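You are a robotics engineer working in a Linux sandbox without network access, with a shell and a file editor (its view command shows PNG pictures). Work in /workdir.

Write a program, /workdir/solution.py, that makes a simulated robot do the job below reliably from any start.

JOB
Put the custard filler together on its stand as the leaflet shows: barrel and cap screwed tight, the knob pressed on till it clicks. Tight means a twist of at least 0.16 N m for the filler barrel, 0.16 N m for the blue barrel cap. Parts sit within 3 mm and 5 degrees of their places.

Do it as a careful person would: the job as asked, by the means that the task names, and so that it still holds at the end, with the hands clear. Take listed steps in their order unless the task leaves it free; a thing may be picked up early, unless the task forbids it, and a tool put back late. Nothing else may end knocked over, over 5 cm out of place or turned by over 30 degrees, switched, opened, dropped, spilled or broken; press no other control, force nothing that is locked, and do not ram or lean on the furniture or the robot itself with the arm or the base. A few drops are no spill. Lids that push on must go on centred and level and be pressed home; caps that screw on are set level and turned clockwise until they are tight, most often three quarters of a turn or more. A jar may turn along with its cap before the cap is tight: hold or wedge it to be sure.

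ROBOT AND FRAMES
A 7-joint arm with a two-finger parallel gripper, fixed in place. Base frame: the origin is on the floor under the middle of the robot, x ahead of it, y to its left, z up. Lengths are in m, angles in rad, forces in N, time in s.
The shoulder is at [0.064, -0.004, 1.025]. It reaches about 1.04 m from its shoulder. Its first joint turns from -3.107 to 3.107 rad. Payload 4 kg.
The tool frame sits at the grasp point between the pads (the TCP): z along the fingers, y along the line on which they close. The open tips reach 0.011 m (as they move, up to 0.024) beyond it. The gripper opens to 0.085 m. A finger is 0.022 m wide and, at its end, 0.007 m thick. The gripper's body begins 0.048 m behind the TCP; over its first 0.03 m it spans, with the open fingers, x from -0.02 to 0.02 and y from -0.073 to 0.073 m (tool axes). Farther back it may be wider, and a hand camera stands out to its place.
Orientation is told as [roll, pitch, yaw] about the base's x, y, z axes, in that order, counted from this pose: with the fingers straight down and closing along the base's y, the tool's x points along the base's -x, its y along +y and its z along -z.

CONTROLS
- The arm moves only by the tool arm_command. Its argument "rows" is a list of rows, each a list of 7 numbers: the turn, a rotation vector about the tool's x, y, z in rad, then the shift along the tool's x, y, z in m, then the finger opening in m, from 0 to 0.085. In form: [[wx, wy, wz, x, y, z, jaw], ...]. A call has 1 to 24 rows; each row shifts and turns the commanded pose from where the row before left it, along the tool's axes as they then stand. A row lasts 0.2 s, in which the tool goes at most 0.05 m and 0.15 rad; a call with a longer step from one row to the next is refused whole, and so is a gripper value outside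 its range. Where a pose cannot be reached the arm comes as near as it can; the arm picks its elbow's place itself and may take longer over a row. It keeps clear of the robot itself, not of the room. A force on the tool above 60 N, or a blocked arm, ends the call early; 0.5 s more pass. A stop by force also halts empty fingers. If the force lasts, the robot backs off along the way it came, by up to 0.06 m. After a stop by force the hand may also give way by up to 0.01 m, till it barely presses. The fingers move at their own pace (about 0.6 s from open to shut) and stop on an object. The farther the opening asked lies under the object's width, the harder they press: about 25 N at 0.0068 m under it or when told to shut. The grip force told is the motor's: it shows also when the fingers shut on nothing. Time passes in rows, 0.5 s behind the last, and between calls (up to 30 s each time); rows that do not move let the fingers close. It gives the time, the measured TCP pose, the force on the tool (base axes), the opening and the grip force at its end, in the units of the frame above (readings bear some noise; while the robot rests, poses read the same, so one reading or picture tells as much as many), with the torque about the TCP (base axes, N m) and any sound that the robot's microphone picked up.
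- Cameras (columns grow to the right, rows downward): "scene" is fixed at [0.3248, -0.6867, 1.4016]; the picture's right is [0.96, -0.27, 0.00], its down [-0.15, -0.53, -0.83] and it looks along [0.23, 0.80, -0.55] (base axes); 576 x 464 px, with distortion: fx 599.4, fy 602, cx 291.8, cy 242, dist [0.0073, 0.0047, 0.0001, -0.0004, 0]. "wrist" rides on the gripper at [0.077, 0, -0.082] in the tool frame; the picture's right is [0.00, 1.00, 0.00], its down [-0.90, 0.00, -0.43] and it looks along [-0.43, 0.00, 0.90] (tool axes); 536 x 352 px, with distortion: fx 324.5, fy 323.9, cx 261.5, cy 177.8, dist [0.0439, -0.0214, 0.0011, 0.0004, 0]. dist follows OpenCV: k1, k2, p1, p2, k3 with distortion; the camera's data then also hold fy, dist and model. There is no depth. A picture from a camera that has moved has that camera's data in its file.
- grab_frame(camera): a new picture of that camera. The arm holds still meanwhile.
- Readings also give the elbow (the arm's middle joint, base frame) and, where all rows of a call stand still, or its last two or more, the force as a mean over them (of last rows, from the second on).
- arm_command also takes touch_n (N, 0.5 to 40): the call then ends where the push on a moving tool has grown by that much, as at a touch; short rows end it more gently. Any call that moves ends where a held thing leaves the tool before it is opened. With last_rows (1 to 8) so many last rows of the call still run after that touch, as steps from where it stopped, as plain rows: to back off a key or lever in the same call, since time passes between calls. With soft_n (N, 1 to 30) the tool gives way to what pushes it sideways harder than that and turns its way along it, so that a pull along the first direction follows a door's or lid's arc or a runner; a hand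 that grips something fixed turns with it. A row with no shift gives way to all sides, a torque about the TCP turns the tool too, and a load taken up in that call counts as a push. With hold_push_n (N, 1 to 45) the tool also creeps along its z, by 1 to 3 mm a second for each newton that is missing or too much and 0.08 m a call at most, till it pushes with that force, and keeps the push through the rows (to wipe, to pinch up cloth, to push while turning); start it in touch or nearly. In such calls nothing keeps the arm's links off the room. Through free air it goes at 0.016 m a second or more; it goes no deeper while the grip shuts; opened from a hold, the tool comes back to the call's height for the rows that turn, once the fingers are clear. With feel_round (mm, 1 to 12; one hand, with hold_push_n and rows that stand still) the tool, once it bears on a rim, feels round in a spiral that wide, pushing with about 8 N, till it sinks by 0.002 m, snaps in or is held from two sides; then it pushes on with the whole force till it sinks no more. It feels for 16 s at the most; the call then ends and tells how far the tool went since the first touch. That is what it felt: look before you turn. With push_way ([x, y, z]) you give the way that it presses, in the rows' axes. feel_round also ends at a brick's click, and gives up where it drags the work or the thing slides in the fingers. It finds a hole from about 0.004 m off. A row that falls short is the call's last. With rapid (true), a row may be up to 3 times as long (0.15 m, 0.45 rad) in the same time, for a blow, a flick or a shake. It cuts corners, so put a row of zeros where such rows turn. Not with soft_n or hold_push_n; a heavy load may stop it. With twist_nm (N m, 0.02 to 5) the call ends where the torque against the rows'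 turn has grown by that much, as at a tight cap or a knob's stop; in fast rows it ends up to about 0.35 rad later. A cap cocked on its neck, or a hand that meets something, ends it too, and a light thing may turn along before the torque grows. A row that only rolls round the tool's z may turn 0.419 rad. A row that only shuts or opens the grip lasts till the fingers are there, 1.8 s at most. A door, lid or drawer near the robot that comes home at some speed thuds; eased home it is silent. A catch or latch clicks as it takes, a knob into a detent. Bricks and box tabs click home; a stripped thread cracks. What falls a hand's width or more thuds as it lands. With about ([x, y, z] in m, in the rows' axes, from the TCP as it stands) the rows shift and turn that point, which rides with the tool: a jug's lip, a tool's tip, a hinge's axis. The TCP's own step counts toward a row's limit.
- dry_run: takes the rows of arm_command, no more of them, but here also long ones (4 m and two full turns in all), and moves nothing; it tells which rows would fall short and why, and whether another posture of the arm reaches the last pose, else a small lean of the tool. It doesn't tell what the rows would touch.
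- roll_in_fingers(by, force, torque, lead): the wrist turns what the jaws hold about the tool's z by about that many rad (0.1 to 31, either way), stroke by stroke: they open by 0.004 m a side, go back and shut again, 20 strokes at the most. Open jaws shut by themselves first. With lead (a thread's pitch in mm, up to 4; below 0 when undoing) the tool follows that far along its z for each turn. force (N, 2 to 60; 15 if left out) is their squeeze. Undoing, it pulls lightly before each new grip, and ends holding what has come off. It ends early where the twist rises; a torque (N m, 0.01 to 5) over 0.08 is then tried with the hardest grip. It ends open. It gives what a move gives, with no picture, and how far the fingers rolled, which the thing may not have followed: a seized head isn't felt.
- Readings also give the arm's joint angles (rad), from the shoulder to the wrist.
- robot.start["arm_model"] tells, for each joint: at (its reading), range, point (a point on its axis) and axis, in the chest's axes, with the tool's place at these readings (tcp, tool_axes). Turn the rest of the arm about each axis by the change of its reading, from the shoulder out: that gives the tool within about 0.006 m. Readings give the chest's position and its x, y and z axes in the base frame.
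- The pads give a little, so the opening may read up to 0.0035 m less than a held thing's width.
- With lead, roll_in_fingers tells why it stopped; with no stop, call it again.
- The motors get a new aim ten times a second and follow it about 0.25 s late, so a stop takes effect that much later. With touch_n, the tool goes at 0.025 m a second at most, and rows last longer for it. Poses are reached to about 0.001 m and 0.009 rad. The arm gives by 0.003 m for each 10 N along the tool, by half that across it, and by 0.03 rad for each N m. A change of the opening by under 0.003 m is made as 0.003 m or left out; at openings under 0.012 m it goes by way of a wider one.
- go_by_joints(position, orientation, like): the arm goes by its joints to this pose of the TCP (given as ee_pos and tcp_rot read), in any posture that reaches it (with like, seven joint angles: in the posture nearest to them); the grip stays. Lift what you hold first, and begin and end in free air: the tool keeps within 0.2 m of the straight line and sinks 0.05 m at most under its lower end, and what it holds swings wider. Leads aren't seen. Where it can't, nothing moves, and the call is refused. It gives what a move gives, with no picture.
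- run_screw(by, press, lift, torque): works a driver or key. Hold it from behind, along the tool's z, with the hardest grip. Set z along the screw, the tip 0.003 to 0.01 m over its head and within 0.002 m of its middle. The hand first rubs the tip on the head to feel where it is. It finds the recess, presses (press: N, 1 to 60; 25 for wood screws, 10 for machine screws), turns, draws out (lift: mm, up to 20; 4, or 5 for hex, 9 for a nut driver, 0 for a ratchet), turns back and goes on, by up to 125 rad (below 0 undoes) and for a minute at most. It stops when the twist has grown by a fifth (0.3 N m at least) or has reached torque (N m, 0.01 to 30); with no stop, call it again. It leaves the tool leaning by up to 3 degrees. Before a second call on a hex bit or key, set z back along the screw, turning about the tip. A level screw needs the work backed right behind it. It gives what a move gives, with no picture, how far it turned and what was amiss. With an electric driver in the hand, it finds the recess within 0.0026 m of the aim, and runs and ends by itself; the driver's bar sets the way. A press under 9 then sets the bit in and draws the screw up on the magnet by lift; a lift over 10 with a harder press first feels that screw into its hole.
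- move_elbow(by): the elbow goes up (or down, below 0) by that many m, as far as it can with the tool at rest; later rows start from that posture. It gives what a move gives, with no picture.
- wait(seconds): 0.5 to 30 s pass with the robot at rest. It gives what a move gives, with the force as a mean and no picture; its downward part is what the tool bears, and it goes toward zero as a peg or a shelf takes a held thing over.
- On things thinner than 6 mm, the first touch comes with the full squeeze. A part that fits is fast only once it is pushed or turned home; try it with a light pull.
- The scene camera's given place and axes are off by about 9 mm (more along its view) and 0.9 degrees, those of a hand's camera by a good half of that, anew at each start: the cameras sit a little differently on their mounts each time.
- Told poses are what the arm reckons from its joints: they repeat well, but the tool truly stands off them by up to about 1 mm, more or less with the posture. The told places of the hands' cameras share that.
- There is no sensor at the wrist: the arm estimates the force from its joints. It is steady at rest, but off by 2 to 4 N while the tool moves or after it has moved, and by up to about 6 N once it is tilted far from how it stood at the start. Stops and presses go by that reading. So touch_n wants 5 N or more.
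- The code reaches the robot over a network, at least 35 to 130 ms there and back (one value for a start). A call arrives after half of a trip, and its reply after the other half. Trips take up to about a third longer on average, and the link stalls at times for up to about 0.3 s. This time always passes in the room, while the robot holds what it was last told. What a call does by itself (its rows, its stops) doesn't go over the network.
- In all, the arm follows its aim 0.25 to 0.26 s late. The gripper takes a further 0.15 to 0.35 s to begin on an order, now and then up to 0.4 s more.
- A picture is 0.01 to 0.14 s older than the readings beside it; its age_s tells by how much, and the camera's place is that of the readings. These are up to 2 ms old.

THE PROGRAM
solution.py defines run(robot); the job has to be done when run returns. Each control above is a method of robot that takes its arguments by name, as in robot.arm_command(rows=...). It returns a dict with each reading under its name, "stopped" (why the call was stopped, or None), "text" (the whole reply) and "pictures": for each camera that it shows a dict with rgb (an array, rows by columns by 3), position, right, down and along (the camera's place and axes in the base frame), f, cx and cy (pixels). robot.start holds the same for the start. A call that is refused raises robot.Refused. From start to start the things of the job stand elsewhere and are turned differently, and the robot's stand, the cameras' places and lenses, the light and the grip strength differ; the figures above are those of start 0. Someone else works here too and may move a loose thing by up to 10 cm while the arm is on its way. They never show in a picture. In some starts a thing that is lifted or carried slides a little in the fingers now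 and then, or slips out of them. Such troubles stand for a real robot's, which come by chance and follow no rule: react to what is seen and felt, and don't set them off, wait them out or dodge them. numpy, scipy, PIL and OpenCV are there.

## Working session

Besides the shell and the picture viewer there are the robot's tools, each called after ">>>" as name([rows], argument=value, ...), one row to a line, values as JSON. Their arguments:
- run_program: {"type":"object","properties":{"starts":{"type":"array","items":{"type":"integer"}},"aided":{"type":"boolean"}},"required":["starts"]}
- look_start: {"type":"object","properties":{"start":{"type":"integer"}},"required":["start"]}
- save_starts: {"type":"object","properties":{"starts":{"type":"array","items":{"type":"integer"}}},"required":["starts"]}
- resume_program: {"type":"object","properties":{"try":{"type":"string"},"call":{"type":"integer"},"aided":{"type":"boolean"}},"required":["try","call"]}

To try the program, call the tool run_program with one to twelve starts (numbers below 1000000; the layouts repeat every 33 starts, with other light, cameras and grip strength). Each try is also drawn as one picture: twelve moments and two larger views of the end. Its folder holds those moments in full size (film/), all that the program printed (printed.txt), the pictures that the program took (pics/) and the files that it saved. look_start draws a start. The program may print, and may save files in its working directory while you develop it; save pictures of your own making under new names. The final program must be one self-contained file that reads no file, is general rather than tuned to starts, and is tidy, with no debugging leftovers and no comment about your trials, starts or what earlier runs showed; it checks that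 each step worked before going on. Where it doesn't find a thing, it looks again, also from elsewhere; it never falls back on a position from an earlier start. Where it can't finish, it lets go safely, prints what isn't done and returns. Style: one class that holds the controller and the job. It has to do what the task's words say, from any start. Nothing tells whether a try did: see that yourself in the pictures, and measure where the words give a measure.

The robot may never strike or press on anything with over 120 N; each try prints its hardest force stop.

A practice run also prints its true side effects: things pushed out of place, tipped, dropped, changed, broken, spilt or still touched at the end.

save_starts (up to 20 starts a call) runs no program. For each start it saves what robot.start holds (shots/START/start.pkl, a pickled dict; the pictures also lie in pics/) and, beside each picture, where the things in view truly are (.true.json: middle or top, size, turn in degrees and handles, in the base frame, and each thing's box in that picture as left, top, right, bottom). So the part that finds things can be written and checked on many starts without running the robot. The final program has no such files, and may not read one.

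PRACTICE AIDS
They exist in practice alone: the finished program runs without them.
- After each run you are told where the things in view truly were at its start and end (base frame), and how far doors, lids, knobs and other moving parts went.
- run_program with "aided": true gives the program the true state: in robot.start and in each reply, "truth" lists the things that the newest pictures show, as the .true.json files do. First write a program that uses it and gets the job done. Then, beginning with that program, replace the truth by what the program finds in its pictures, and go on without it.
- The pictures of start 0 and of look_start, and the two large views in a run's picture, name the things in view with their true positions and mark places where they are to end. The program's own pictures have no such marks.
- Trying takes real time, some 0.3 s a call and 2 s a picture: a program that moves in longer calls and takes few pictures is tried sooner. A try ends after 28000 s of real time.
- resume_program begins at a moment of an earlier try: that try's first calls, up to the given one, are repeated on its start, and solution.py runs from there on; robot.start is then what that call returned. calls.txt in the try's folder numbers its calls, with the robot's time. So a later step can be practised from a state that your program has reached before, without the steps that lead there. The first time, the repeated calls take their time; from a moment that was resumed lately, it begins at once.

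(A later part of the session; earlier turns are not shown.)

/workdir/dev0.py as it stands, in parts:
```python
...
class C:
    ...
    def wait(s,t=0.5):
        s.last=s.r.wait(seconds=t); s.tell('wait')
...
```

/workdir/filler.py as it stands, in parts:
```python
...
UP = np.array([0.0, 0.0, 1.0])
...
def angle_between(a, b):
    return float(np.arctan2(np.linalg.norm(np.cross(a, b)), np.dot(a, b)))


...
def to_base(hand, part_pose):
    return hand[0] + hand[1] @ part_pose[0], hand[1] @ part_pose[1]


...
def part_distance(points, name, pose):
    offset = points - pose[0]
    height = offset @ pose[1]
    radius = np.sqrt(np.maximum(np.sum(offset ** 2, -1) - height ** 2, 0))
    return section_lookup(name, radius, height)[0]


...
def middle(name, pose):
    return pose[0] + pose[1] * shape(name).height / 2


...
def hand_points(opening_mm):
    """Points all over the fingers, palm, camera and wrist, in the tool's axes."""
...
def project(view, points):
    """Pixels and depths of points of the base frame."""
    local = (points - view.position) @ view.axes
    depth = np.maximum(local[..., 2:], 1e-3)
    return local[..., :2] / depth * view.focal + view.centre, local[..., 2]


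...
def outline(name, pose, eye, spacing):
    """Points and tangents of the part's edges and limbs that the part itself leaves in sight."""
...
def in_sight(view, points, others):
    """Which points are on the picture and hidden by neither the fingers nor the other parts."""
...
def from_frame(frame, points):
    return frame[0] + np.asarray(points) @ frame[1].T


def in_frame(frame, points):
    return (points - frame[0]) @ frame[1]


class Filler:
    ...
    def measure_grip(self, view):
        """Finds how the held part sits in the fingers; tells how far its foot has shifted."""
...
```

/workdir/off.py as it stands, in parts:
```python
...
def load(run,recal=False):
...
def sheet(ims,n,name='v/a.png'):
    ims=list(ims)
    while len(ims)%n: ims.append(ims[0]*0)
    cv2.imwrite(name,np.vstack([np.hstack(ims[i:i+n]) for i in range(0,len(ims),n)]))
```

>>> run_program(starts=[0,3,5,7,10,11,14,15,22,25,26,32], aided=true)

```text
start 0: the program ran to its end; ended at 802 s after 526 calls; force stops 0; side effects: filler barrel on the floor; picture: runs/016_start0/film.png
truly, at the start (base frame, m): brass nozzle middle [0.485, 0.175, 0.814], turned 57.0 degrees; green strainer middle [0.676, 0.321, 0.811], turned -14.0 degrees; piston rod middle [0.595, -0.208, 0.869], turned 35.0 degrees; red stop collar middle [0.667, -0.282, 0.813], turned -178.0 degrees; filler barrel middle [0.509, 0.074, 0.833], turned -130.0 degrees; blue barrel cap middle [0.543, 0.317, 0.816], turned 35.0 degrees; black push knob middle [0.61, -0.084, 0.823], turned -8.0 degrees
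truly, at the end (base frame, m): brass nozzle middle [0.63, 0.029, 0.875], turned -65.0 degrees; green strainer middle [0.631, 0.029, 0.899], turned 3.0 degrees; piston rod middle [0.595, -0.208, 0.869], turned 35.0 degrees; red stop collar middle [0.667, -0.282, 0.813], turned -178.0 degrees; blue barrel cap middle [0.543, 0.317, 0.816], turned 35.0 degrees; black push knob middle [0.61, -0.084, 0.823], turned -8.0 degrees; filler stand middle [0.63, 0.03, 0.847], turned -90.0 degrees; yellow prep board middle [0.63, 0.03, 0.823], turned -90.0 degrees

start 3: the program ran to its end; ended at 871 s after 483 calls; force stops 0; side effects: none; picture: runs/016_start3/film.png
truly, at the start (base frame, m): brass nozzle middle [0.435, 0.188, 0.814], turned 171.0 degrees; green strainer middle [0.588, 0.148, 0.813], turned 127.0 degrees; piston rod middle [0.569, -0.199, 0.869], turned 158.0 degrees; red stop collar middle [0.462, 0.097, 0.824], turned -177.0 degrees; filler barrel middle [0.479, 0.037, 0.833], turned -98.0 degrees; blue barrel cap middle [0.592, 0.247, 0.817], turned 162.0 degrees; black push knob middle [0.645, -0.199, 0.823], turned 105.0 degrees; filler stand middle [0.58, 0.03, 0.847], turned -90.0 degrees; yellow prep board middle [0.58, 0.03, 0.823], turned -90.0 degrees
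truly, at the end (base frame, m): brass nozzle middle [0.581, 0.031, 0.875], turned -120.0 degrees; green strainer middle [0.581, 0.031, 0.899], turned 148.0 degrees; piston rod middle [0.581, 0.03, 0.969], turned -14.0 degrees; red stop collar middle [0.581, 0.031, 0.995], turned -5.0 degrees; filler barrel middle [0.581, 0.03, 0.923], turned -44.0 degrees; blue barrel cap middle [0.581, 0.03, 0.97], turned -49.0 degrees; black push knob middle [0.581, 0.03, 1.034], turned -65.0 degrees; filler stand middle [0.581, 0.03, 0.847], turned -90.0 degrees; yellow prep board middle [0.58, 0.03, 0.823], turned -90.0 degrees

start 5: the program ran to its end; ended at 1030 s after 577 calls; force stops 0; side effects: none; picture: runs/016_start5/film.png
truly, at the start (base frame, m): brass nozzle middle [0.7, 0.099, 0.833], turned 10.0 degrees; green strainer middle [0.565, 0.107, 0.813], turned -100.0 degrees; piston rod middle [0.589, -0.202, 0.869], turned 93.0 degrees; red stop collar middle [0.578, -0.319, 0.824], turned 52.0 degrees; filler barrel middle [0.724, 0.2, 0.833], turned -22.0 degrees; blue barrel cap middle [0.63, 0.145, 0.817], turned -90.0 degrees; black push knob middle [0.547, -0.023, 0.82], turned -24.0 degrees
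truly, at the end (base frame, m): brass nozzle middle [0.68, -0.07, 0.875], turned 159.0 degrees; piston rod middle [0.681, -0.071, 0.969], turned 153.0 degrees; red stop collar middle [0.68, -0.07, 0.995], turned -118.0 degrees; filler barrel middle [0.68, -0.07, 0.923], turned -44.0 degrees; blue barrel cap middle [0.68, -0.07, 0.969], turned 60.0 degrees; black push knob middle [0.681, -0.071, 1.034], turned -84.0 degrees; filler stand middle [0.68, -0.07, 0.847], turned -90.0 degrees; yellow prep board middle [0.68, -0.07, 0.823], turned -90.0 degrees

start 7: the program ran to its end; ended at 4234 s after 2771 calls; force stops 0; side effects: none; picture: runs/016_start7/film.png
truly, at the start (base frame, m): brass nozzle middle [0.712, 0.09, 0.833], turned -102.0 degrees; green strainer middle [0.62, 0.046, 0.813], turned -139.0 degrees; piston rod middle [0.622, -0.097, 0.869], turned 119.0 degrees; red stop collar middle [0.632, -0.252, 0.824], turned 78.0 degrees; filler barrel middle [0.763, 0.179, 0.833], turned -82.0 degrees; blue barrel cap middle [0.644, 0.203, 0.817], turned 7.0 degrees; black push knob middle [0.699, -0.224, 0.823], turned 61.0 degrees; filler stand middle [0.73, -0.02, 0.847], turned -90.0 degrees; yellow prep board middle [0.73, -0.02, 0.823], turned -90.0 degrees; empty sachet middle [0.802, 0.36, 0.8], its own corners [[0.777, 0.401, 0.8], [0.78, 0.318, 0.8], [0.825, 0.321, 0.8], [0.824, 0.401, 0.8]], 100% lying open
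truly, at the end (base frame, m): brass nozzle middle [0.764, 0.072, 0.834], turned 17.0 degrees; green strainer middle [0.62, 0.046, 0.813], turned -139.0 degrees; piston rod middle [0.622, -0.097, 0.869], turned 119.0 degrees; red stop collar middle [0.632, -0.252, 0.824], turned 78.0 degrees; filler barrel middle [0.752, 0.221, 0.857], turned 119.0 degrees; blue barrel cap middle [0.644, 0.203, 0.817], turned 7.0 degrees; black push knob middle [0.699, -0.224, 0.823], turned 61.0 degrees; filler stand middle [0.73, -0.02, 0.847], turned -90.0 degrees

start 10: the program ran to its end; ended at 904 s after 520 calls; force stops 0; side effects: none; picture: runs/016_start10/film.png
truly, at the start (base frame, m): brass nozzle middle [0.563, 0.114, 0.833], turned 170.0 degrees; green strainer middle [0.52, 0.005, 0.813], turned -96.0 degrees; piston rod middle [0.62, -0.396, 0.813], turned 40.0 degrees; red stop collar middle [0.644, -0.207, 0.824], turned 149.0 degrees; filler barrel middle [0.671, 0.168, 0.833], turned -39.0 degrees; blue barrel cap middle [0.518, 0.189, 0.817], turned 4.0 degrees; black push knob middle [0.578, -0.143, 0.823], turned 165.0 degrees; filler stand middle [0.63, -0.02, 0.847], turned -90.0 degrees; yellow prep board middle [0.63, -0.02, 0.823], turned -90.0 degrees; empty sachet middle [0.702, 0.36, 0.8], its own corners [[0.677, 0.401, 0.8], [0.68, 0.318, 0.8], [0.725, 0.321, 0.8], [0.724, 0.402, 0.8]], 100% lying open
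truly, at the end (base frame, m): brass nozzle middle [0.63, -0.02, 0.875], turned -170.0 degrees; green strainer middle [0.63, -0.02, 0.899], turned -66.0 degrees; piston rod middle [0.63, -0.02, 0.969], turned 61.0 degrees; red stop collar middle [0.631, -0.02, 0.995], turned -161.0 degrees; filler barrel middle [0.631, -0.02, 0.923], turned -153.0 degrees; blue barrel cap middle [0.631, -0.02, 0.969], turned 6.0 degrees; black push knob middle [0.63, -0.02, 1.034], turned -145.0 degrees; filler stand middle [0.631, -0.02, 0.847], turned -90.0 degrees; yellow prep board middle [0.63, -0.02, 0.823], turned -90.0 degrees

start 11: the program ran to its end; ended at 1307 s after 799 calls; force stops 0; side effects: none; picture: runs/016_start11/film.png
truly, at the start (base frame, m): brass nozzle middle [0.419, -0.109, 0.833], turned 135.0 degrees; green strainer middle [0.584, 0.304, 0.813], turned -174.0 degrees; piston rod middle [0.418, 0.134, 0.869], turned -158.0 degrees; red stop collar middle [0.477, -0.146, 0.824], turned -115.0 degrees; filler barrel middle [0.58, 0.245, 0.857], turned -90.0 degrees; blue barrel cap middle [0.45, 0.276, 0.817], turned 148.0 degrees; black push knob middle [0.498, -0.231, 0.823], turned 41.0 degrees; filler stand middle [0.53, 0.03, 0.847], turned -90.0 degrees; yellow prep board middle [0.53, 0.03, 0.823], turned -90.0 degrees; filler leaflet middle [0.765, 0.03, 0.933], turned -90.0 degrees
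truly, at the end (base frame, m): brass nozzle middle [0.531, 0.03, 0.875], turned -79.0 degrees; green strainer middle [0.532, 0.03, 0.899], turned -26.0 degrees; piston rod middle [0.53, 0.03, 0.969], turned -9.0 degrees; red stop collar middle [0.531, 0.03, 0.995], turned 136.0 degrees; filler barrel middle [0.53, 0.03, 0.923], turned 60.0 degrees; blue barrel cap middle [0.53, 0.03, 0.969], turned -73.0 degrees; black push knob middle [0.53, 0.03, 1.034], turned -100.0 degrees; filler stand middle [0.53, 0.03, 0.847], turned -90.0 degrees; yellow prep board middle [0.53, 0.03, 0.823], turned -90.0 degrees; filler leaflet middle [0.765, 0.03, 0.933], turned -90.0 degrees

start 14: the program ran to its end; ended at 1116 s after 656 calls; force stops 0; side effects: none; picture: runs/016_start14/film.png
truly, at the start (base frame, m): brass nozzle middle [0.752, -0.231, 0.833], turned 16.0 degrees; green strainer middle [0.63, -0.169, 0.813], turned -90.0 degrees; piston rod middle [0.735, -0.155, 0.869], turned -90.0 degrees; red stop collar middle [0.649, -0.228, 0.824], turned -90.0 degrees; filler barrel middle [0.542, 0.082, 0.831], turned -104.0 degrees; blue barrel cap middle [0.566, 0.025, 0.817], turned 6.0 degrees; black push knob middle [0.563, -0.229, 0.823], turned 12.0 degrees
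truly, at the end (base frame, m): brass nozzle middle [0.681, -0.021, 0.875], turned -13.0 degrees; green strainer middle [0.68, -0.021, 0.899], turned 170.0 degrees; piston rod middle [0.68, -0.02, 0.969], turned -119.0 degrees; red stop collar middle [0.68, -0.02, 0.995], turned -57.0 degrees; filler barrel middle [0.68, -0.02, 0.923], turned 93.0 degrees; blue barrel cap middle [0.68, -0.02, 0.969], turned -94.0 degrees; black push knob middle [0.68, -0.02, 1.034], turned -47.0 degrees; filler stand middle [0.68, -0.02, 0.847], turned -90.0 degrees; yellow prep board middle [0.68, -0.02, 0.823], turned -90.0 degrees

start 15: the program ran to its end; ended at 970 s after 543 calls; force stops 0; side effects: none; picture: runs/016_start15/film.png
truly, at the start (base frame, m): brass nozzle middle [0.698, 0.24, 0.833], turned 162.0 degrees; green strainer middle [0.634, 0.244, 0.813], turned -100.0 degrees; piston rod middle [0.74, -0.159, 0.869], turned -113.0 degrees; red stop collar middle [0.589, -0.196, 0.813], turned -91.0 degrees; filler barrel middle [0.813, 0.25, 0.833], turned -93.0 degrees; blue barrel cap middle [0.603, 0.092, 0.816], turned 104.0 degrees; black push knob middle [0.639, -0.12, 0.823], turned 95.0 degrees
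truly, at the end (base frame, m): brass nozzle middle [0.73, -0.021, 0.875], turned 138.0 degrees; green strainer middle [0.73, -0.02, 0.899], turned 50.0 degrees; piston rod middle [0.73, -0.02, 0.969], turned -79.0 degrees; red stop collar middle [0.73, -0.02, 0.995], turned 145.0 degrees; filler barrel middle [0.73, -0.02, 0.923], turned 169.0 degrees; blue barrel cap middle [0.73, -0.02, 0.969], turned -70.0 degrees; black push knob middle [0.73, -0.02, 1.034], turned -135.0 degrees; filler stand middle [0.73, -0.02, 0.847], turned -90.0 degrees

start 22: the program ran to its end; ended at 894 s after 523 calls; force stops 0; side effects: none; picture: runs/016_start22/film.png
truly, at the start (base frame, m): brass nozzle middle [0.58, 0.21, 0.836], turned -90.0 degrees; green strainer middle [0.561, 0.274, 0.813], turned 15.0 degrees; piston rod middle [0.42, -0.001, 0.869], turned -25.0 degrees; red stop collar middle [0.614, -0.191, 0.824], turned -55.0 degrees; filler barrel middle [0.421, 0.212, 0.833], turned 7.0 degrees; blue barrel cap middle [0.411, 0.309, 0.817], turned -123.0 degrees; black push knob middle [0.433, -0.09, 0.823], turned 38.0 degrees
truly, at the end (base frame, m): brass nozzle middle [0.531, 0.08, 0.875], turned -80.0 degrees; green strainer middle [0.531, 0.079, 0.899], turned 36.0 degrees; piston rod middle [0.53, 0.08, 0.969], turned 11.0 degrees; red stop collar middle [0.53, 0.08, 0.995], turned -54.0 degrees; filler barrel middle [0.531, 0.08, 0.923], turned -171.0 degrees; blue barrel cap middle [0.531, 0.08, 0.969], turned -116.0 degrees; black push knob middle [0.53, 0.08, 1.034], turned 88.0 degrees; filler stand middle [0.531, 0.08, 0.847], turned -90.0 degrees; yellow prep board middle [0.53, 0.08, 0.823], turned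 -90.0 degrees; filler leaflet middle [0.765, 0.08, 0.933], turned -90.0 degrees

start 25: the program ran to its end; ended at 1028 s after 615 calls; force stops 0; side effects: none; picture: runs/016_start25/film.png
truly, at the start (base frame, m): brass nozzle middle [0.697, 0.234, 0.815], turned 176.0 degrees; green strainer middle [0.549, 0.085, 0.811], turned 151.0 degrees; piston rod middle [0.757, -0.441, 0.813], turned 176.0 degrees; red stop collar middle [0.565, -0.271, 0.824], turned 28.0 degrees; filler barrel middle [0.73, 0.114, 0.833], turned -114.0 degrees; blue barrel cap middle [0.554, -0.024, 0.816], turned 128.0 degrees; black push knob middle [0.633, -0.195, 0.823], turned -111.0 degrees
truly, at the end (base frame, m): brass nozzle middle [0.681, -0.069, 0.875], turned 149.0 degrees; green strainer middle [0.682, -0.07, 0.899], turned -145.0 degrees; piston rod middle [0.681, -0.07, 0.969], turned 12.0 degrees; red stop collar middle [0.682, -0.07, 0.995], turned -137.0 degrees; filler barrel middle [0.681, -0.07, 0.923], turned 36.0 degrees; blue barrel cap middle [0.681, -0.07, 0.97], turned -170.0 degrees; black push knob middle [0.681, -0.07, 1.034], turned 61.0 degrees; filler stand middle [0.681, -0.07, 0.847], turned -90.0 degrees; yellow prep board middle [0.68, -0.07, 0.823], turned -90.0 degrees

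start 26: the program ran to its end; ended at 1083 s after 610 calls; force stops 0; side effects: none; picture: runs/016_start26/film.png
truly, at the start (base frame, m): brass nozzle middle [0.589, 0.181, 0.833], turned 58.0 degrees; green strainer middle [0.568, 0.075, 0.813], turned 47.0 degrees; piston rod middle [0.693, 0.044, 0.869], turned -22.0 degrees; red stop collar middle [0.733, -0.377, 0.813], turned -176.0 degrees; filler barrel middle [0.731, 0.164, 0.833], turned -23.0 degrees; blue barrel cap middle [0.565, -0.038, 0.817], turned -141.0 degrees; black push knob middle [0.658, -0.204, 0.823], turned 150.0 degrees; filler stand middle [0.68, -0.07, 0.847], turned -90.0 degrees; yellow prep board middle [0.68, -0.07, 0.823], turned -90.0 degrees
truly, at the end (base frame, m): brass nozzle middle [0.68, -0.07, 0.875], turned -147.0 degrees; green strainer middle [0.681, -0.07, 0.899], turned -163.0 degrees; piston rod middle [0.68, -0.07, 0.969], turned 134.0 degrees; red stop collar middle [0.681, -0.07, 0.995], turned -35.0 degrees; filler barrel middle [0.68, -0.07, 0.923], turned -45.0 degrees; blue barrel cap middle [0.68, -0.07, 0.969], turned -18.0 degrees; black push knob middle [0.68, -0.07, 1.034], turned -140.0 degrees; filler stand middle [0.68, -0.07, 0.847], turned -90.0 degrees; yellow prep board middle [0.68, -0.07, 0.823], turned -90.0 degrees

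start 32: the program ran to its end; ended at 946 s after 541 calls; force stops 0; side effects: none; picture: runs/016_start32/film.png
truly, at the start (base frame, m): brass nozzle middle [0.63, 0.11, 0.836], turned -90.0 degrees; green strainer middle [0.539, 0.091, 0.813], turned 12.0 degrees; piston rod middle [0.35, 0.054, 0.803], turned -109.0 degrees; red stop collar middle [0.489, -0.098, 0.824], turned -41.0 degrees; filler barrel middle [0.647, 0.227, 0.833], turned -102.0 degrees; blue barrel cap middle [0.509, 0.195, 0.817], turned 150.0 degrees; black push knob middle [0.449, -0.174, 0.82], turned -47.0 degrees
truly, at the end (base frame, m): brass nozzle middle [0.581, -0.02, 0.875], turned -117.0 degrees; green strainer middle [0.581, -0.02, 0.899], turned 32.0 degrees; piston rod middle [0.581, -0.02, 0.969], turned -98.0 degrees; red stop collar middle [0.581, -0.02, 0.995], turned -82.0 degrees; filler barrel middle [0.581, -0.02, 0.923], turned 146.0 degrees; blue barrel cap middle [0.581, -0.02, 0.969], turned 160.0 degrees; black push knob middle [0.581, -0.02, 1.034], turned -115.0 degrees; filler stand middle [0.581, -0.02, 0.847], turned -90.0 degrees; yellow prep board middle [0.58, -0.02, 0.823], turned -90.0 degrees
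```

```bash
cd /workdir; awk '{if($4>m)m=$4} END{print "max used MB",m}' v/mem.txt; for s in 0 3 5 10 11 14 15 22 25 26 32; do echo "--- $s $(tail -1 runs/016_start$s/log.txt) $(grep -o 'twist of [0-9.]*' runs/016_start$s/log.txt | cut -c10- | tr '\n' ' ')"; grep -E 'Setback|!|False|None \[|not as it|Not done|Traceback' runs/016_start$s/log.txt | grep -v 'heard: snap' | cut -c1-170 | uniq | head -8; done
```

```text
max used MB 2480
--- 0 real 1250 s, cpu 173 s 
   ! 52 heard: thud
   ! 53 heard: thud
128 t197   search bar 868.5mm,3d !! 0.31 s0.10 2.4s 3
Setback: the barrel is not where it seemed to be.
159 t237 found bar NONE, pis 0.7mm,0d, cap 3.3mm,1d !!, col 2.5mm,-3d, kno 0.4mm,2d board [0.628 0.032] 0.0 0.0 stand [0.63  0.029]
Setback: the barrel is not to be seen.
190 t284 found bar NONE, pis 0.6mm,0d, cap 4.6mm,0d !!, col 2.8mm,-5d, kno 0.3mm,2d board [0.63 0.03] 0.0 0.0 stand [0.63  0.029]
Setback: the barrel is not to be seen.
--- 3 real 1528 s, cpu 86 s 0.42 0.39 
167 t269   held ['bar d[ 0.2 -0.5 -0.3] 0.8d s0.31'] 5.2 bar 4.5mm,1d !!
171 t272   held ['bar d[ 0.  -0.2  0.1] 0.1d s0.38'] 0.4 bar 4.7mm,-2d !!
--- 5 real 1885 s, cpu 142 s 0.48 0.62 
190 t316   held ['bar d[-0.4  0.2 -1.1] 0.3d s0.35'] 6.3 bar 3.8mm,4d !!
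195 t325   held ['bar d[-0.4  0.1  0.1] 0.6d s0.30'] 33.0 bar 11.1mm,18d !!
Setback: the barrel cannot be put there as it is held.
200 t332   held ['bar d[-0.8 -0.1  0.2] 1.0d s0.30'] 25.1 bar 6.2mm,-1d !!
206 t341   held ['bar d[0.3 0.1 0.7] 0.5d s0.35'] 1.8 bar 7.3mm,-1d !!
Setback: the barrel is not where it seemed to be.
--- 10 real 1513 s, cpu 93 s 0.42 0.68 
181 t293   held ['bar d[ 0.5 -0.7 -0.2] 2.0d s0.26'] 9.5 bar 10.1mm,-1d !!
187 t302   held ['bar d[ 0.8  0.3 -0.7] 0.7d s0.28'] 12.2 bar 21.8mm,1d !!
192 t306   held ['bar d[-0.1 -0.1  0.3] 0.2d s0.45'] 0.1 bar 22.6mm,-4d !!
--- 11 real 2188 s, cpu 150 s 0.58 0.53 
55 t99 found noz 2.1mm,3d, str 0.7mm,1d, bar 364.8mm,28d !!, pis 0.4mm,1d, cap 0.6mm,4d, col 2.4mm,3d, kno 2.0mm,1d board [0.53 0.03] 0.0 0.0 stand [0.53  0.029]
   ! 76 stopped in row 5: the held thing left the tool; the commanded pose is now the measured one
Setback: the nozzle slipped out of the fingers.
   ! 311 stopped in row 5: the held thing left the tool; the commanded pose is now the measured one
Setback: the piston slipped out of the fingers.
484 t847 check cap None ['cap d[ 0.4  0.3 -1. ] 0.6d s0.50', 'cap d[-0.1  0.4 -4.4] 2.3d s0.29', 'cap d[ 0.4  0.5 -5.1] 4.6d s0.53'] ([0.53, 0.03, 0.969], 0)
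Setback: the cap is stuck before it is screwed home.
   ! 592 heard: thud | stopped in row 9: the held thing left the tool; the commanded pose is now the measured one
--- 14 real 2026 s, cpu 142 s 0.45 0.55 
Setback: the fingers missed the strainer.
531 t916   held ['col d[-0.1  2.7 -0.2] 2.3d s0.71'] 3.8 col 5.4mm,1d !!
--- 15 real 1697 s, cpu 111 s 0.54 0.44 
   ! 153 stopped in row 7: the held thing left the tool; the commanded pose is now the measured one
Setback: the barrel slipped out of the fingers.
--- 22 real 1684 s, cpu 91 s 0.41 0.49 
183 t300   held ['bar d[-0.4  0.5 -1.2] 0.3d s0.53'] 4.7 bar 4.4mm,0d !!
189 t305   held ['bar d[ 0.1 -0.6  0.1] 0.5d s0.53'] 0.5 bar 4.2mm,0d !!
--- 25 real 1911 s, cpu 98 s 0.42 0.41 
190 t292   held ['bar d[ 0.2  0.1 -0.2] 0.3d s0.61'] 7.7 bar 7.5mm,3d !!
196 t297   held ['bar d[0.2 0.2 0.5] 0.1d s0.52'] 0.4 bar 6.9mm,-3d !!
361 t599   held ['pis d[ 0.6 -0.1  0.3] 0.3d s0.72'] 1.2 pis 3.8mm,4d !!
Setback: the knob is not where it seemed to be.
--- 26 real 1941 s, cpu 124 s 0.68 0.42 
   ! 70 stopped in row 5: the held thing left the tool; the commanded pose is now the measured one
Setback: the nozzle slipped out of the fingers.
118 t198 found noz 3.6mm,6d !!, str 1.1mm,2d, bar 1.4mm,2d, pis 0.5mm,0d, cap 1.9mm,2d, col 1.2mm,-7d !!, kno 0.5mm,2d board [ 0.68  -0.072] 0.0 0.0 stand [ 0.68 -0.07]
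260 t421   held ['bar d[0.  0.6 0. ] 0.5d s0.21'] 9.6 bar 9.4mm,2d !!
266 t431   held ['bar d[-0.  -0.4 -0.1] 0.3d s0.42'] 2.6 bar 6.1mm,-1d !!
--- 32 real 1611 s, cpu 100 s 0.47 0.44 
174 t276   held ['bar d[-0.9  0.3 -0.1] 0.8d s0.27'] 14.3 bar 14.9mm,-2d !!
179 t280   held ['bar d[ 0.2 -0.1 -0.6] 0.5d s0.30'] 0.3 bar 14.9mm,-2d !!
322 t558   held ['pis d[-0.8 -3.2 -0.1] 2.7d s0.59'] 1.6 pis 4.6mm,6d !!
```

```bash
cd /workdir; head -22 runs/016_start7/log.txt | cut -c1-200; tail -1 runs/016_start7/log.txt; grep -A14 '===== barrel' runs/016_start0/log.txt | head -24 | cut -c1-200
```

```text
0 t0 free hand None
48 t68   stand nec d[-0.2  2.7 -0. ] 0.0d s0.58 [-0.2  0.7]
48 t68 found noz 2.1mm,3d, str 0.5mm,0d, bar 1.7mm,2d, pis 0.4mm,0d, cap 0.5mm,3d, col 1.1mm,2d, kno 1.1mm,2d board [ 0.73  -0.022] 0.0 0.0 stand [ 0.73  -0.019]
48 t68 ===== nozzle
60 t111   search noz 0.7mm,1d 0.82 s0.75 3.6s 3
60 t111   search bar 1.0mm,1d 0.76 s0.61 4.2s 3
60 t111 located noz 0.4mm,0d
60 t111 grip nozzle goals 1 lean 8 tilt 8 head -80 foot [-5.567  0.    53.364] open 61 0.4s
67 t129   reach noz d[ 0.1 -0.2 -0. ] 0.0d s0.80
   ! 72 stopped in row 3: the held thing left the tool; the commanded pose is now the measured one
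Setback: the nozzle slipped out of the fingers.
72 t135 free hand None
104 t173   stand nec d[-2.1  0.3 -0. ] 0.0d s0.62 [-0.1  0.3]
104 t173 found noz 0.9mm,-0d, str 0.3mm,2d, bar 1.6mm,2d, pis 0.4mm,0d, cap 0.4mm,3d, col 0.8mm,1d, kno 0.5mm,2d board [ 0.732 -0.02 ] 0.0 0.0 stand [ 0.73 -0.02]
104 t173 ===== nozzle
112 t205 check nozzle None ['noz d[-0.8  1.6 -0.7] 7.2d s0.30', 'noz d[-2.4  0.2 -3.6] 8.1d s0.29'] ([0.764, 0.071, 0.834], 170)
124 t218   search noz 0.7mm,0d 0.69 s0.65 6.6s 3
124 t218   search bar 1.6mm,1d 0.75 s0.62 1.4s 3
124 t218 located noz 0.7mm,0d
124 t218 NO grip nozzle 1 0.0s
124 t218 NO grip nozzle 20 0.3s
136 t236   search bar 1.3mm,1d 0.76 s0.62 2.9s 3
real 6403 s, cpu 860 s
116 t185 ===== barrel
128 t197   search bar 868.5mm,3d !! 0.31 s0.10 2.4s 3
Setback: the barrel is not where it seemed to be.
128 t197 free hand None
159 t237   stand str d[ 2.4  0.9 -0. ] 0.0d s0.71 [ 0.4 -1.1]
159 t237 found bar NONE, pis 0.7mm,0d, cap 3.3mm,1d !!, col 2.5mm,-3d, kno 0.4mm,2d board [0.628 0.032] 0.0 0.0 stand [0.63  0.029]
159 t237 ===== barrel
Setback: the barrel is not to be seen.
159 t237 free hand None
190 t284   stand str d[-3.8 -1.3 -0. ] 0.0d s0.65 [ 0.2 -1.3]
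190 t284 found bar NONE, pis 0.6mm,0d, cap 4.6mm,0d !!, col 2.8mm,-5d, kno 0.3mm,2d board [0.63 0.03] 0.0 0.0 stand [0.63  0.029]
190 t284 ===== barrel
Setback: the barrel is not to be seen.
190 t284 free hand None
221 t331   stand str d[ 2.1  0.8 -0. ] 0.0d s0.68 [ 0.1 -1.2]
221 t331 found bar NONE, pis 0.4mm,0d, cap 1.0mm,-1d, col 2.2mm,-3d, kno 0.4mm,3d board [0.628 0.028] 0.0 0.0 stand [0.63  0.029]
221 t331 ===== barrel
Setback: the barrel is not to be seen.
221 t331 free hand None
252 t379   stand str d[ 1.8 -0.6 -0. ] 0.0d s0.31 [ 5.8 -4.6]
268 t403   stand str d[-0.1  0.  -0. ] 0.0d s0.32 [ 5.8 -4.5]
268 t403 found bar NONE, pis 0.5mm,0d, cap 3.3mm,1d !!, col 1.1mm,-2d, kno 0.3mm,2d board [0.63 0.03] 0.0 0.0 stand [0.636 0.025]
268 t403 ===== barrel
Setback: the barrel is not to be seen.
```

```bash
cd /workdir; head -9 runs/016_start0/log.txt | cut -c1-220; grep -E '^(4[5-9]|5[0-5]) ' runs/016_start0/calls.log | cut -c1-210; cat > t13.py <<'EOF'
import pickle,sys
D=pickle.load(open(f'runs/{sys.argv[1]}/shots.pkl','rb')); last=None
for i,s in enumerate(D['shots']):
    for t in s['truth'] or []:
        if sys.argv[2] in t['name'] and (sys.argv[2]!='barrel' or 'cap' not in t['name']):
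            k=(t['centre'],t['tilt'])
            if k!=last: print(i,s['n'],s['reading']['time_s'],s['tag'],k)
            last=k
EOF
python t13.py 016_start0 barrel | head
```

```text
0 t0 free hand None
32 t42   stand nec d[-0.1  3.6 -0. ] 0.0d s0.60 [-0.1 -0.4]
32 t42 found noz 1.0mm,2d, str 0.6mm,1d, bar 1.0mm,0d, pis 0.3mm,0d, cap 0.5mm,0d, col 1.4mm,-2d, kno 0.3mm,2d board [0.63 0.03] 0.0 0.0 stand [0.63 0.03]
32 t42 ===== nozzle
44 t82   search noz 0.6mm,1d 0.70 s0.62 10.4s 3
44 t82   search bar 1.1mm,1d 0.75 s0.63 4.2s 3
44 t82 located noz 0.6mm,1d
44 t82 grip nozzle goals 1 lean 24 tilt 45 head 168 foot [-16.269  -0.     53.295] open 61 4.4s
50 t96   reach noz d[-0.   0.4  0. ] 0.0d s0.79
46 arm_ {'rows': 1} t=88.4 p=[0.4817, 0.1795, 0.9081] r=[0.004, -0.007, -0.899] F=[0.8, 0.0, 0.2] T=[0.08, -0.01, 0.04] o=0.0612 g=0.0 
47 arm_ {'rows': 12} t=91.4 p=[0.4598, 0.1803, 0.8806] r=[0.0, -0.782, -0.22] F=[1.5, -0.1, 0.1] T=[0.0, 0.13, -0.06] o=0.0612 g=0.1 
48 wait {'seconds': 0.5} t=92.5 p=[0.46, 0.1804, 0.8806] r=[-0.002, -0.782, -0.218] F=[1.8, 0.2, -0.2] T=[-0.03, 0.14, -0.11] o=0.0612 g=0.2 
49 shot 11 reach nozzle
50 arm_ {'rows': 13, 'touch_n': 8} t=95.7 p=[0.4603, 0.1798, 0.8312] r=[-0.003, -0.782, -0.218] F=[1.0, 0.6, 1.0] T=[-0.03, 0.15, 0.16] o=0.0612 g=0.0 
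51 arm_ {'rows': 1} t=97.5 p=[0.46, 0.18, 0.8312] r=[0.007, -0.782, -0.225] F=[1.1, 1.0, 1.2] T=[-0.12, 0.21, 0.05] o=0.0384 g=24.5 
52 wait {'seconds': 0.5} t=98.6 p=[0.46, 0.18, 0.8312] r=[0.007, -0.782, -0.225] F=[1.1, 1.0, 1.2] T=[-0.13, 0.21, 0.06] o=0.0384 g=24.9 heard: thud
53 arm_ {'rows': 5} t=100.1 p=[0.4593, 0.18, 0.8814] r=[0.007, -0.782, -0.225] F=[0.0, 1.3, -1.5] T=[-0.15, -0.01, -0.13] o=0.0384 g=24.2 heard: thud
55 arm_ {'rows': 1} t=101.0 p=[0.4596, 0.1797, 0.9006] r=[0.007, -0.782, -0.227] F=[1.9, 1.6, -2.5] T=[-0.34, 0.06, -0.38] o=0.0384 g=25.0 
0 4 10.1 survey ([0.509, 0.074, 0.833], 90)
12 59 107.4 held nozzle ([0.805, 0.369, 0.025], 90)
```

```bash
cd /workdir; ls runs/016_start0/film; cat runs/016_start0/printed.txt | head; grep -E '^(3[3-9]|4[0-6]) ' runs/016_start0/calls.log | cut -c1-150; python - <<'EOF'
from off import *
c,V,D=load('runs/016_start0')
sheet([V[i].rgb[:,:,::-1] for i in (8,9,10,11,12,0)],3)
for i in (8,9,10,11,12): print(i,[(t['name'][:8],t['centre']) for t in V[i].truth if 'barrel' in t['name']])
EOF
```

```text
00_0s.png
01_28s.png
02_82s.png
03_106s.png
04_137s.png
05_173s.png
06_236s.png
07_299s.png
08_389s.png
09_488s.png
10_651s.png
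11_802s.png
34 arm_ {'rows': 9} t=71.2 p=[0.4855, 0.1677, 0.9076] r=[0.004, 0.003, 1.59] F=[-0.9, 1.2, -0.5] T=[-0.01, -0.14, -0.02] o=0.0852 g=0.1 
35 wait {'seconds': 0.5} t=72.2 p=[0.4864, 0.1672, 0.9078] r=[0.002, 0.002, 1.588] F=[-0.6, 0.7, -0.2] T=[0.04, -0.13, 0.01] o=0.0852 g=0.0 
36 shot 8 locate nozzle
38 arm_ {'rows': 15} t=76.0 p=[0.493, 0.1762, 0.9078] r=[-0.002, 0.002, -2.794] F=[0.4, 0.0, 2.5] T=[-0.1, 0.03, 0.11] o=0.0852 g=0.0 
39 wait {'seconds': 0.5} t=77.0 p=[0.4928, 0.1761, 0.9082] r=[-0.002, 0.004, -2.798] F=[0.4, 0.0, 2.4] T=[-0.1, 0.03, 0.12] o=0.0852 g=0.1 
40 shot 9 locate nozzle
42 arm_ {'rows': 15} t=80.7 p=[0.4817, 0.1797, 0.9084] r=[0.004, -0.007, -0.897] F=[0.4, -0.3, 0.5] T=[0.11, -0.05, 0.03] o=0.0852 g=0.0 
43 wait {'seconds': 0.5} t=81.8 p=[0.4816, 0.1795, 0.9081] r=[0.004, -0.007, -0.899] F=[0.7, -0.1, 0.3] T=[0.07, -0.02, 0.04] o=0.0852 g=0.0 
44 shot 10 locate nozzle
46 arm_ {'rows': 1} t=88.4 p=[0.4817, 0.1795, 0.9081] r=[0.004, -0.007, -0.899] F=[0.8, 0.0, 0.2] T=[0.08, -0.01, 0.04] o=0.0612 g=0.0 
8 [('filler b', [0.509, 0.074, 0.833]), ('blue bar', [0.543, 0.317, 0.816])]
9 [('filler b', [0.509, 0.074, 0.833]), ('blue bar', [0.543, 0.317, 0.816])]
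10 [('filler b', [0.509, 0.074, 0.833]), ('blue bar', [0.543, 0.317, 0.816])]
11 [('filler b', [0.509, 0.074, 0.833]), ('blue bar', [0.543, 0.317, 0.816])]
12 [('filler b', [0.805, 0.369, 0.025]), ('blue bar', [0.543, 0.317, 0.816])]
```

View /workdir/v/a.png

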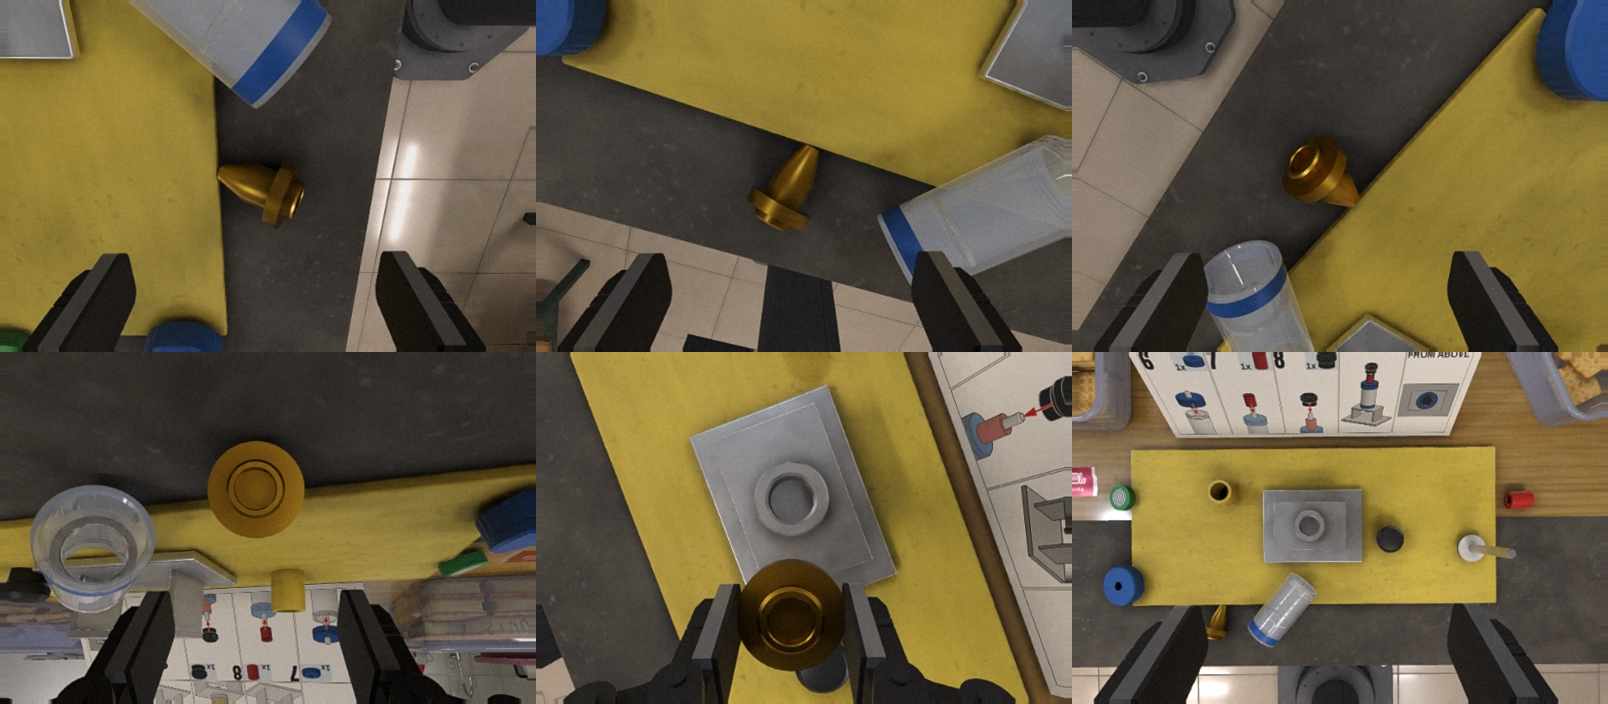

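```bash
cd /workdir; cat > t14.py <<'EOF'
from off import *
c,V,D=load('runs/016_start0')
e=[e for e in D['events'] if e['name']=='barrel'][1]; b=e['result'][0]; print(b)
for z in (0.8806,0.86,0.845,0.8312):
  c.reading=dict(ee_pos=[0.4603, 0.1798, z],tcp_rot=[-0.003, -0.782, -0.218]); h=c.hand
  for o in (61,39):
    P=hand_points(o); d=part_distance(from_frame(h,P),'barrel',b); k=d.argmin(); print(z,o,round(d[k]*1000,1),P[k]*1000)
EOF
python t14.py; python - <<'EOF'
import cv2,numpy as np
a=[cv2.imread(f'/workdir/runs/016_start0/film/{n}.png') for n in('02_82s','03_106s')]; print(a[0].shape); cv2.imwrite('/workdir/v/a.png',np.hstack(a))
EOF
```

```text
(array([0.4719, 0.1048, 0.8335]), array([ 0.7601, -0.6496, -0.0157]))
0.8806 61 32.4 [ -5.5    -37.5     18.5956]
0.8806 39 37.2 [ -5.5    -26.5     22.7536]
0.86 61 25.0 [-11.     -37.5     18.5956]
0.86 39 29.7 [-11.     -26.5     22.7536]
0.845 61 21.8 [-11.     -37.5     18.5956]
0.845 39 27.3 [-11.     -32.5     15.7536]
0.8312 61 21.6 [-11.     -37.5     18.5956]
0.8312 39 26.8 [-11.     -32.5     15.7536]
(400, 640, 3)
```

View /workdir/v/a.png

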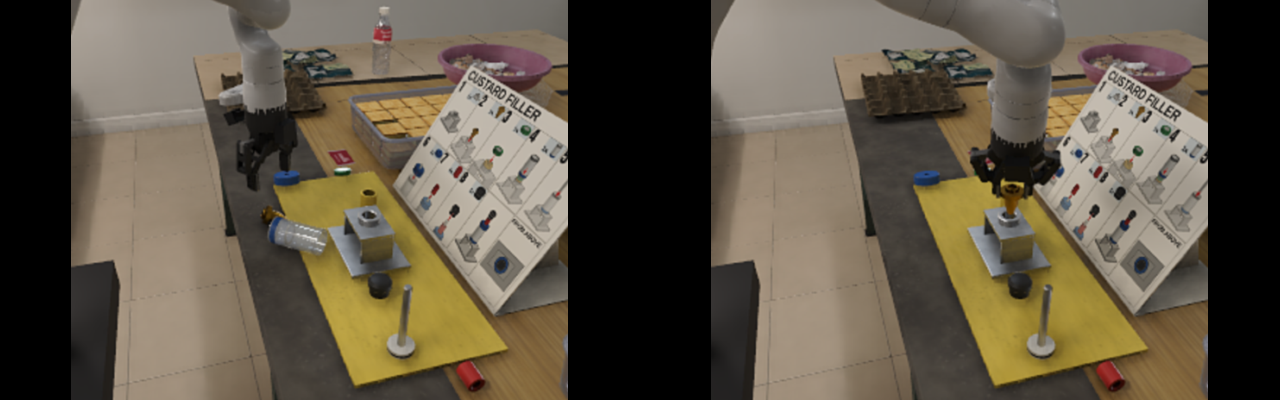

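```bash
cd /workdir; cat > solution.py <<'EOF'
import numpy as np, time
def run(robot):
    def show(tag):
        r=robot.grab_frame(camera='scene')
        print(tag,[(t['name'][:8],t['centre'],t.get('tilt')) for t in r['truth'] if t['name'] in('filler barrel','brass nozzle')])
    show('start')
    r=robot.wait(seconds=8); show('waited %s'%r['time_s'])
    up=np.array([-0.705,0,-0.709])
    from scipy.spatial.transform import Rotation
    R=Rotation.from_euler('xyz',r['tcp_rot']).as_matrix()@np.diag([-1.,1,-1]); d=R.T@np.array([0,0,-0.0038])
    for k in range(3):
        r=robot.arm_command(rows=[[0,0,0,*d,0.061]]*(5 if k==0 else 4),touch_n=8); show('down %s %s'%(r['ee_pos'],r['force']))
    r=robot.arm_command(rows=[[0,0,0,0,0,0,0.030]]); show('shut %s'%r['force'])
    r=robot.wait(seconds=1); show('w'); r=robot.wait(seconds=3); show('w')
EOF
```

```text
(no output)
```

>>> resume_program(try="016_start0", call=49, aided=true)

```text
start 0: the program ran to its end; ended at 113 s after 15 calls; force stops 0; side effects: filler barrel on the floor; filler nozzle is still touched; picture: runs/017_start0/film.png
truly, at the start (base frame, m): brass nozzle middle [0.485, 0.175, 0.814], turned 57.0 degrees; green strainer middle [0.676, 0.321, 0.811], turned -14.0 degrees; piston rod middle [0.595, -0.208, 0.869], turned 35.0 degrees; red stop collar middle [0.667, -0.282, 0.813], turned -178.0 degrees; filler barrel middle [0.509, 0.074, 0.833], turned -130.0 degrees; blue barrel cap middle [0.543, 0.317, 0.816], turned 35.0 degrees; black push knob middle [0.61, -0.084, 0.823], turned -8.0 degrees
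truly, at the end (base frame, m): brass nozzle middle [0.485, 0.175, 0.814], turned 57.0 degrees; green strainer middle [0.676, 0.321, 0.811], turned -14.0 degrees; piston rod middle [0.595, -0.208, 0.869], turned 35.0 degrees; red stop collar middle [0.667, -0.282, 0.813], turned -178.0 degrees; blue barrel cap middle [0.543, 0.317, 0.816], turned 35.0 degrees; black push knob middle [0.61, -0.084, 0.823], turned -8.0 degrees; filler stand middle [0.63, 0.03, 0.847], turned -90.0 degrees; yellow prep board middle [0.63, 0.03, 0.823], turned -90.0 degrees; empty sachet middle [0.702, 0.41, 0.8], its own corners [[0.677, 0.451, 0.8], [0.68, 0.368, 0.8], [0.725, 0.371, 0.8], [0.724, 0.452, 0.8]], 100% lying open; cracker sandwich middle [0.822, 0.348, 0.836], turned -180.0 degrees; cracker sandwich middle [0.822, 0.349, 0.815], turned 179.0 degrees; filler leaflet middle [0.865, 0.03, 0.933], turned -90.0 degrees; cracker sandwich middle [0.826, 0.399, 0.858], turned 89.0 degrees; cracker sandwich middle [0.822, 0.414, 0.836], turned -179.0 degrees; cracker sandwich middle [0.822, 0.413, 0.815], turned -2.0 degrees
start [('brass no', [0.485, 0.175, 0.814], 68), ('filler b', [0.509, 0.074, 0.833], 90)]
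waited 101.1 [('brass no', [0.485, 0.175, 0.814], 68), ('filler b', [0.509, 0.074, 0.833], 90)]
down [0.4604, 0.18, 0.8617] [1.7, -0.3, 0.8] [('brass no', [0.485, 0.175, 0.814], 68), ('filler b', [0.509, 0.074, 0.833], 90)]
down [0.4606, 0.1807, 0.8464] [2.2, 0.5, 0.8] [('brass no', [0.485, 0.175, 0.814], 68), ('filler b', [0.509, 0.074, 0.833], 90)]
down [0.4602, 0.1803, 0.8314] [1.7, 1.9, 0.1] [('brass no', [0.485, 0.175, 0.814], 68), ('filler b', [0.509, 0.074, 0.833], 90)]
shut [1.2, 2.3, 0.1] [('brass no', [0.485, 0.175, 0.814], 68), ('filler b', [0.449, 0.008, 0.825], 90)]
w [('brass no', [0.485, 0.175, 0.814], 68), ('filler b', [0.962, 0.208, 0.052], 174)]
w [('brass no', [0.485, 0.175, 0.814], 68), ('filler b', [0.958, 0.206, 0.049], 180)]
```

```bash
cd /workdir; cat runs/017_start0/printed.txt | cut -c1-220
```

```text
start [('brass no', [0.485, 0.175, 0.814], 68), ('filler b', [0.509, 0.074, 0.833], 90)]
waited 101.1 [('brass no', [0.485, 0.175, 0.814], 68), ('filler b', [0.509, 0.074, 0.833], 90)]
down [0.4604, 0.18, 0.8617] [1.7, -0.3, 0.8] [('brass no', [0.485, 0.175, 0.814], 68), ('filler b', [0.509, 0.074, 0.833], 90)]
down [0.4606, 0.1807, 0.8464] [2.2, 0.5, 0.8] [('brass no', [0.485, 0.175, 0.814], 68), ('filler b', [0.509, 0.074, 0.833], 90)]
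down [0.4602, 0.1803, 0.8314] [1.7, 1.9, 0.1] [('brass no', [0.485, 0.175, 0.814], 68), ('filler b', [0.509, 0.074, 0.833], 90)]
shut [1.2, 2.3, 0.1] [('brass no', [0.485, 0.175, 0.814], 68), ('filler b', [0.449, 0.008, 0.825], 90)]
w [('brass no', [0.485, 0.175, 0.814], 68), ('filler b', [0.962, 0.208, 0.052], 174)]
w [('brass no', [0.485, 0.175, 0.814], 68), ('filler b', [0.958, 0.206, 0.049], 180)]
```

```bash
cd /workdir; cp dev_solution.py solution.py; cat > t15.py <<'EOF'
from off import *
ims=[]
for st in (3,5,10,25,26,32):
    c,V,D=load(f'runs/016_start{st}'); c.yellow=D['yellow']
    i=[i for i,s in enumerate(D['shots']) if s['tag']=='held barrel'][0]; v=V[i]; c.held='barrel'; c.grip=g=D['shots'][i]['grip']
    c.measure_grip(v); im=v.rgb[:,:,::-1].copy()
    for pose,col in((to_base(v.hand,g),(0,255,0)),(to_base(v.hand,c.grip),(255,0,255))):
        P,T=outline('barrel',pose,v.position,0.003)
        for q in project(v,P[in_sight(v,P,{})])[0]: cv2.circle(im,(int(q[0]),int(q[1])),1,col,-1)
    t=[t for t in v.truth if t['name']=='filler barrel']
    print(st,(g[0]*1000).round(1),g[1].round(2),t and (in_frame(v.hand,np.array(t[0]['centre']))-middle('barrel',g))*1000,t and t[0]['tilt'],np.degrees(angle_between(to_base(v.hand,g)[1],UP)).round())
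    ims.append(im)
sheet(ims,3)
EOF
OMP_NUM_THREADS=1 python t15.py
```

```text
3 [-17.4  -0.1  29.8] [ 0.71  0.01 -0.71] [-0.77   -0.6526 -0.3062] 1 0.0
5 [-25.5  -0.    2.5] [ 1.  0. -0.] [ 0.0196  0.0159 -0.9537] 89 90.0
10 [-25.6   0.1  10.9] [ 0.97 -0.01  0.26] [ 0.4094  0.0117 -1.0915] 89 90.0
25 [-60.    0.   67.9] [ 0.71 -0.   -0.71] [ 0.3741 -1.166  -0.8257] 1 0.0
26 [-26.5  -0.1   3. ] [ 1.  0. -0.] [ 0.4885 -0.0483 -0.1127] 91 90.0
32 [-45.9   0.   57.8] [ 0.7  -0.   -0.71] [-0.422   0.1227 -0.8225] 2 0.0
```

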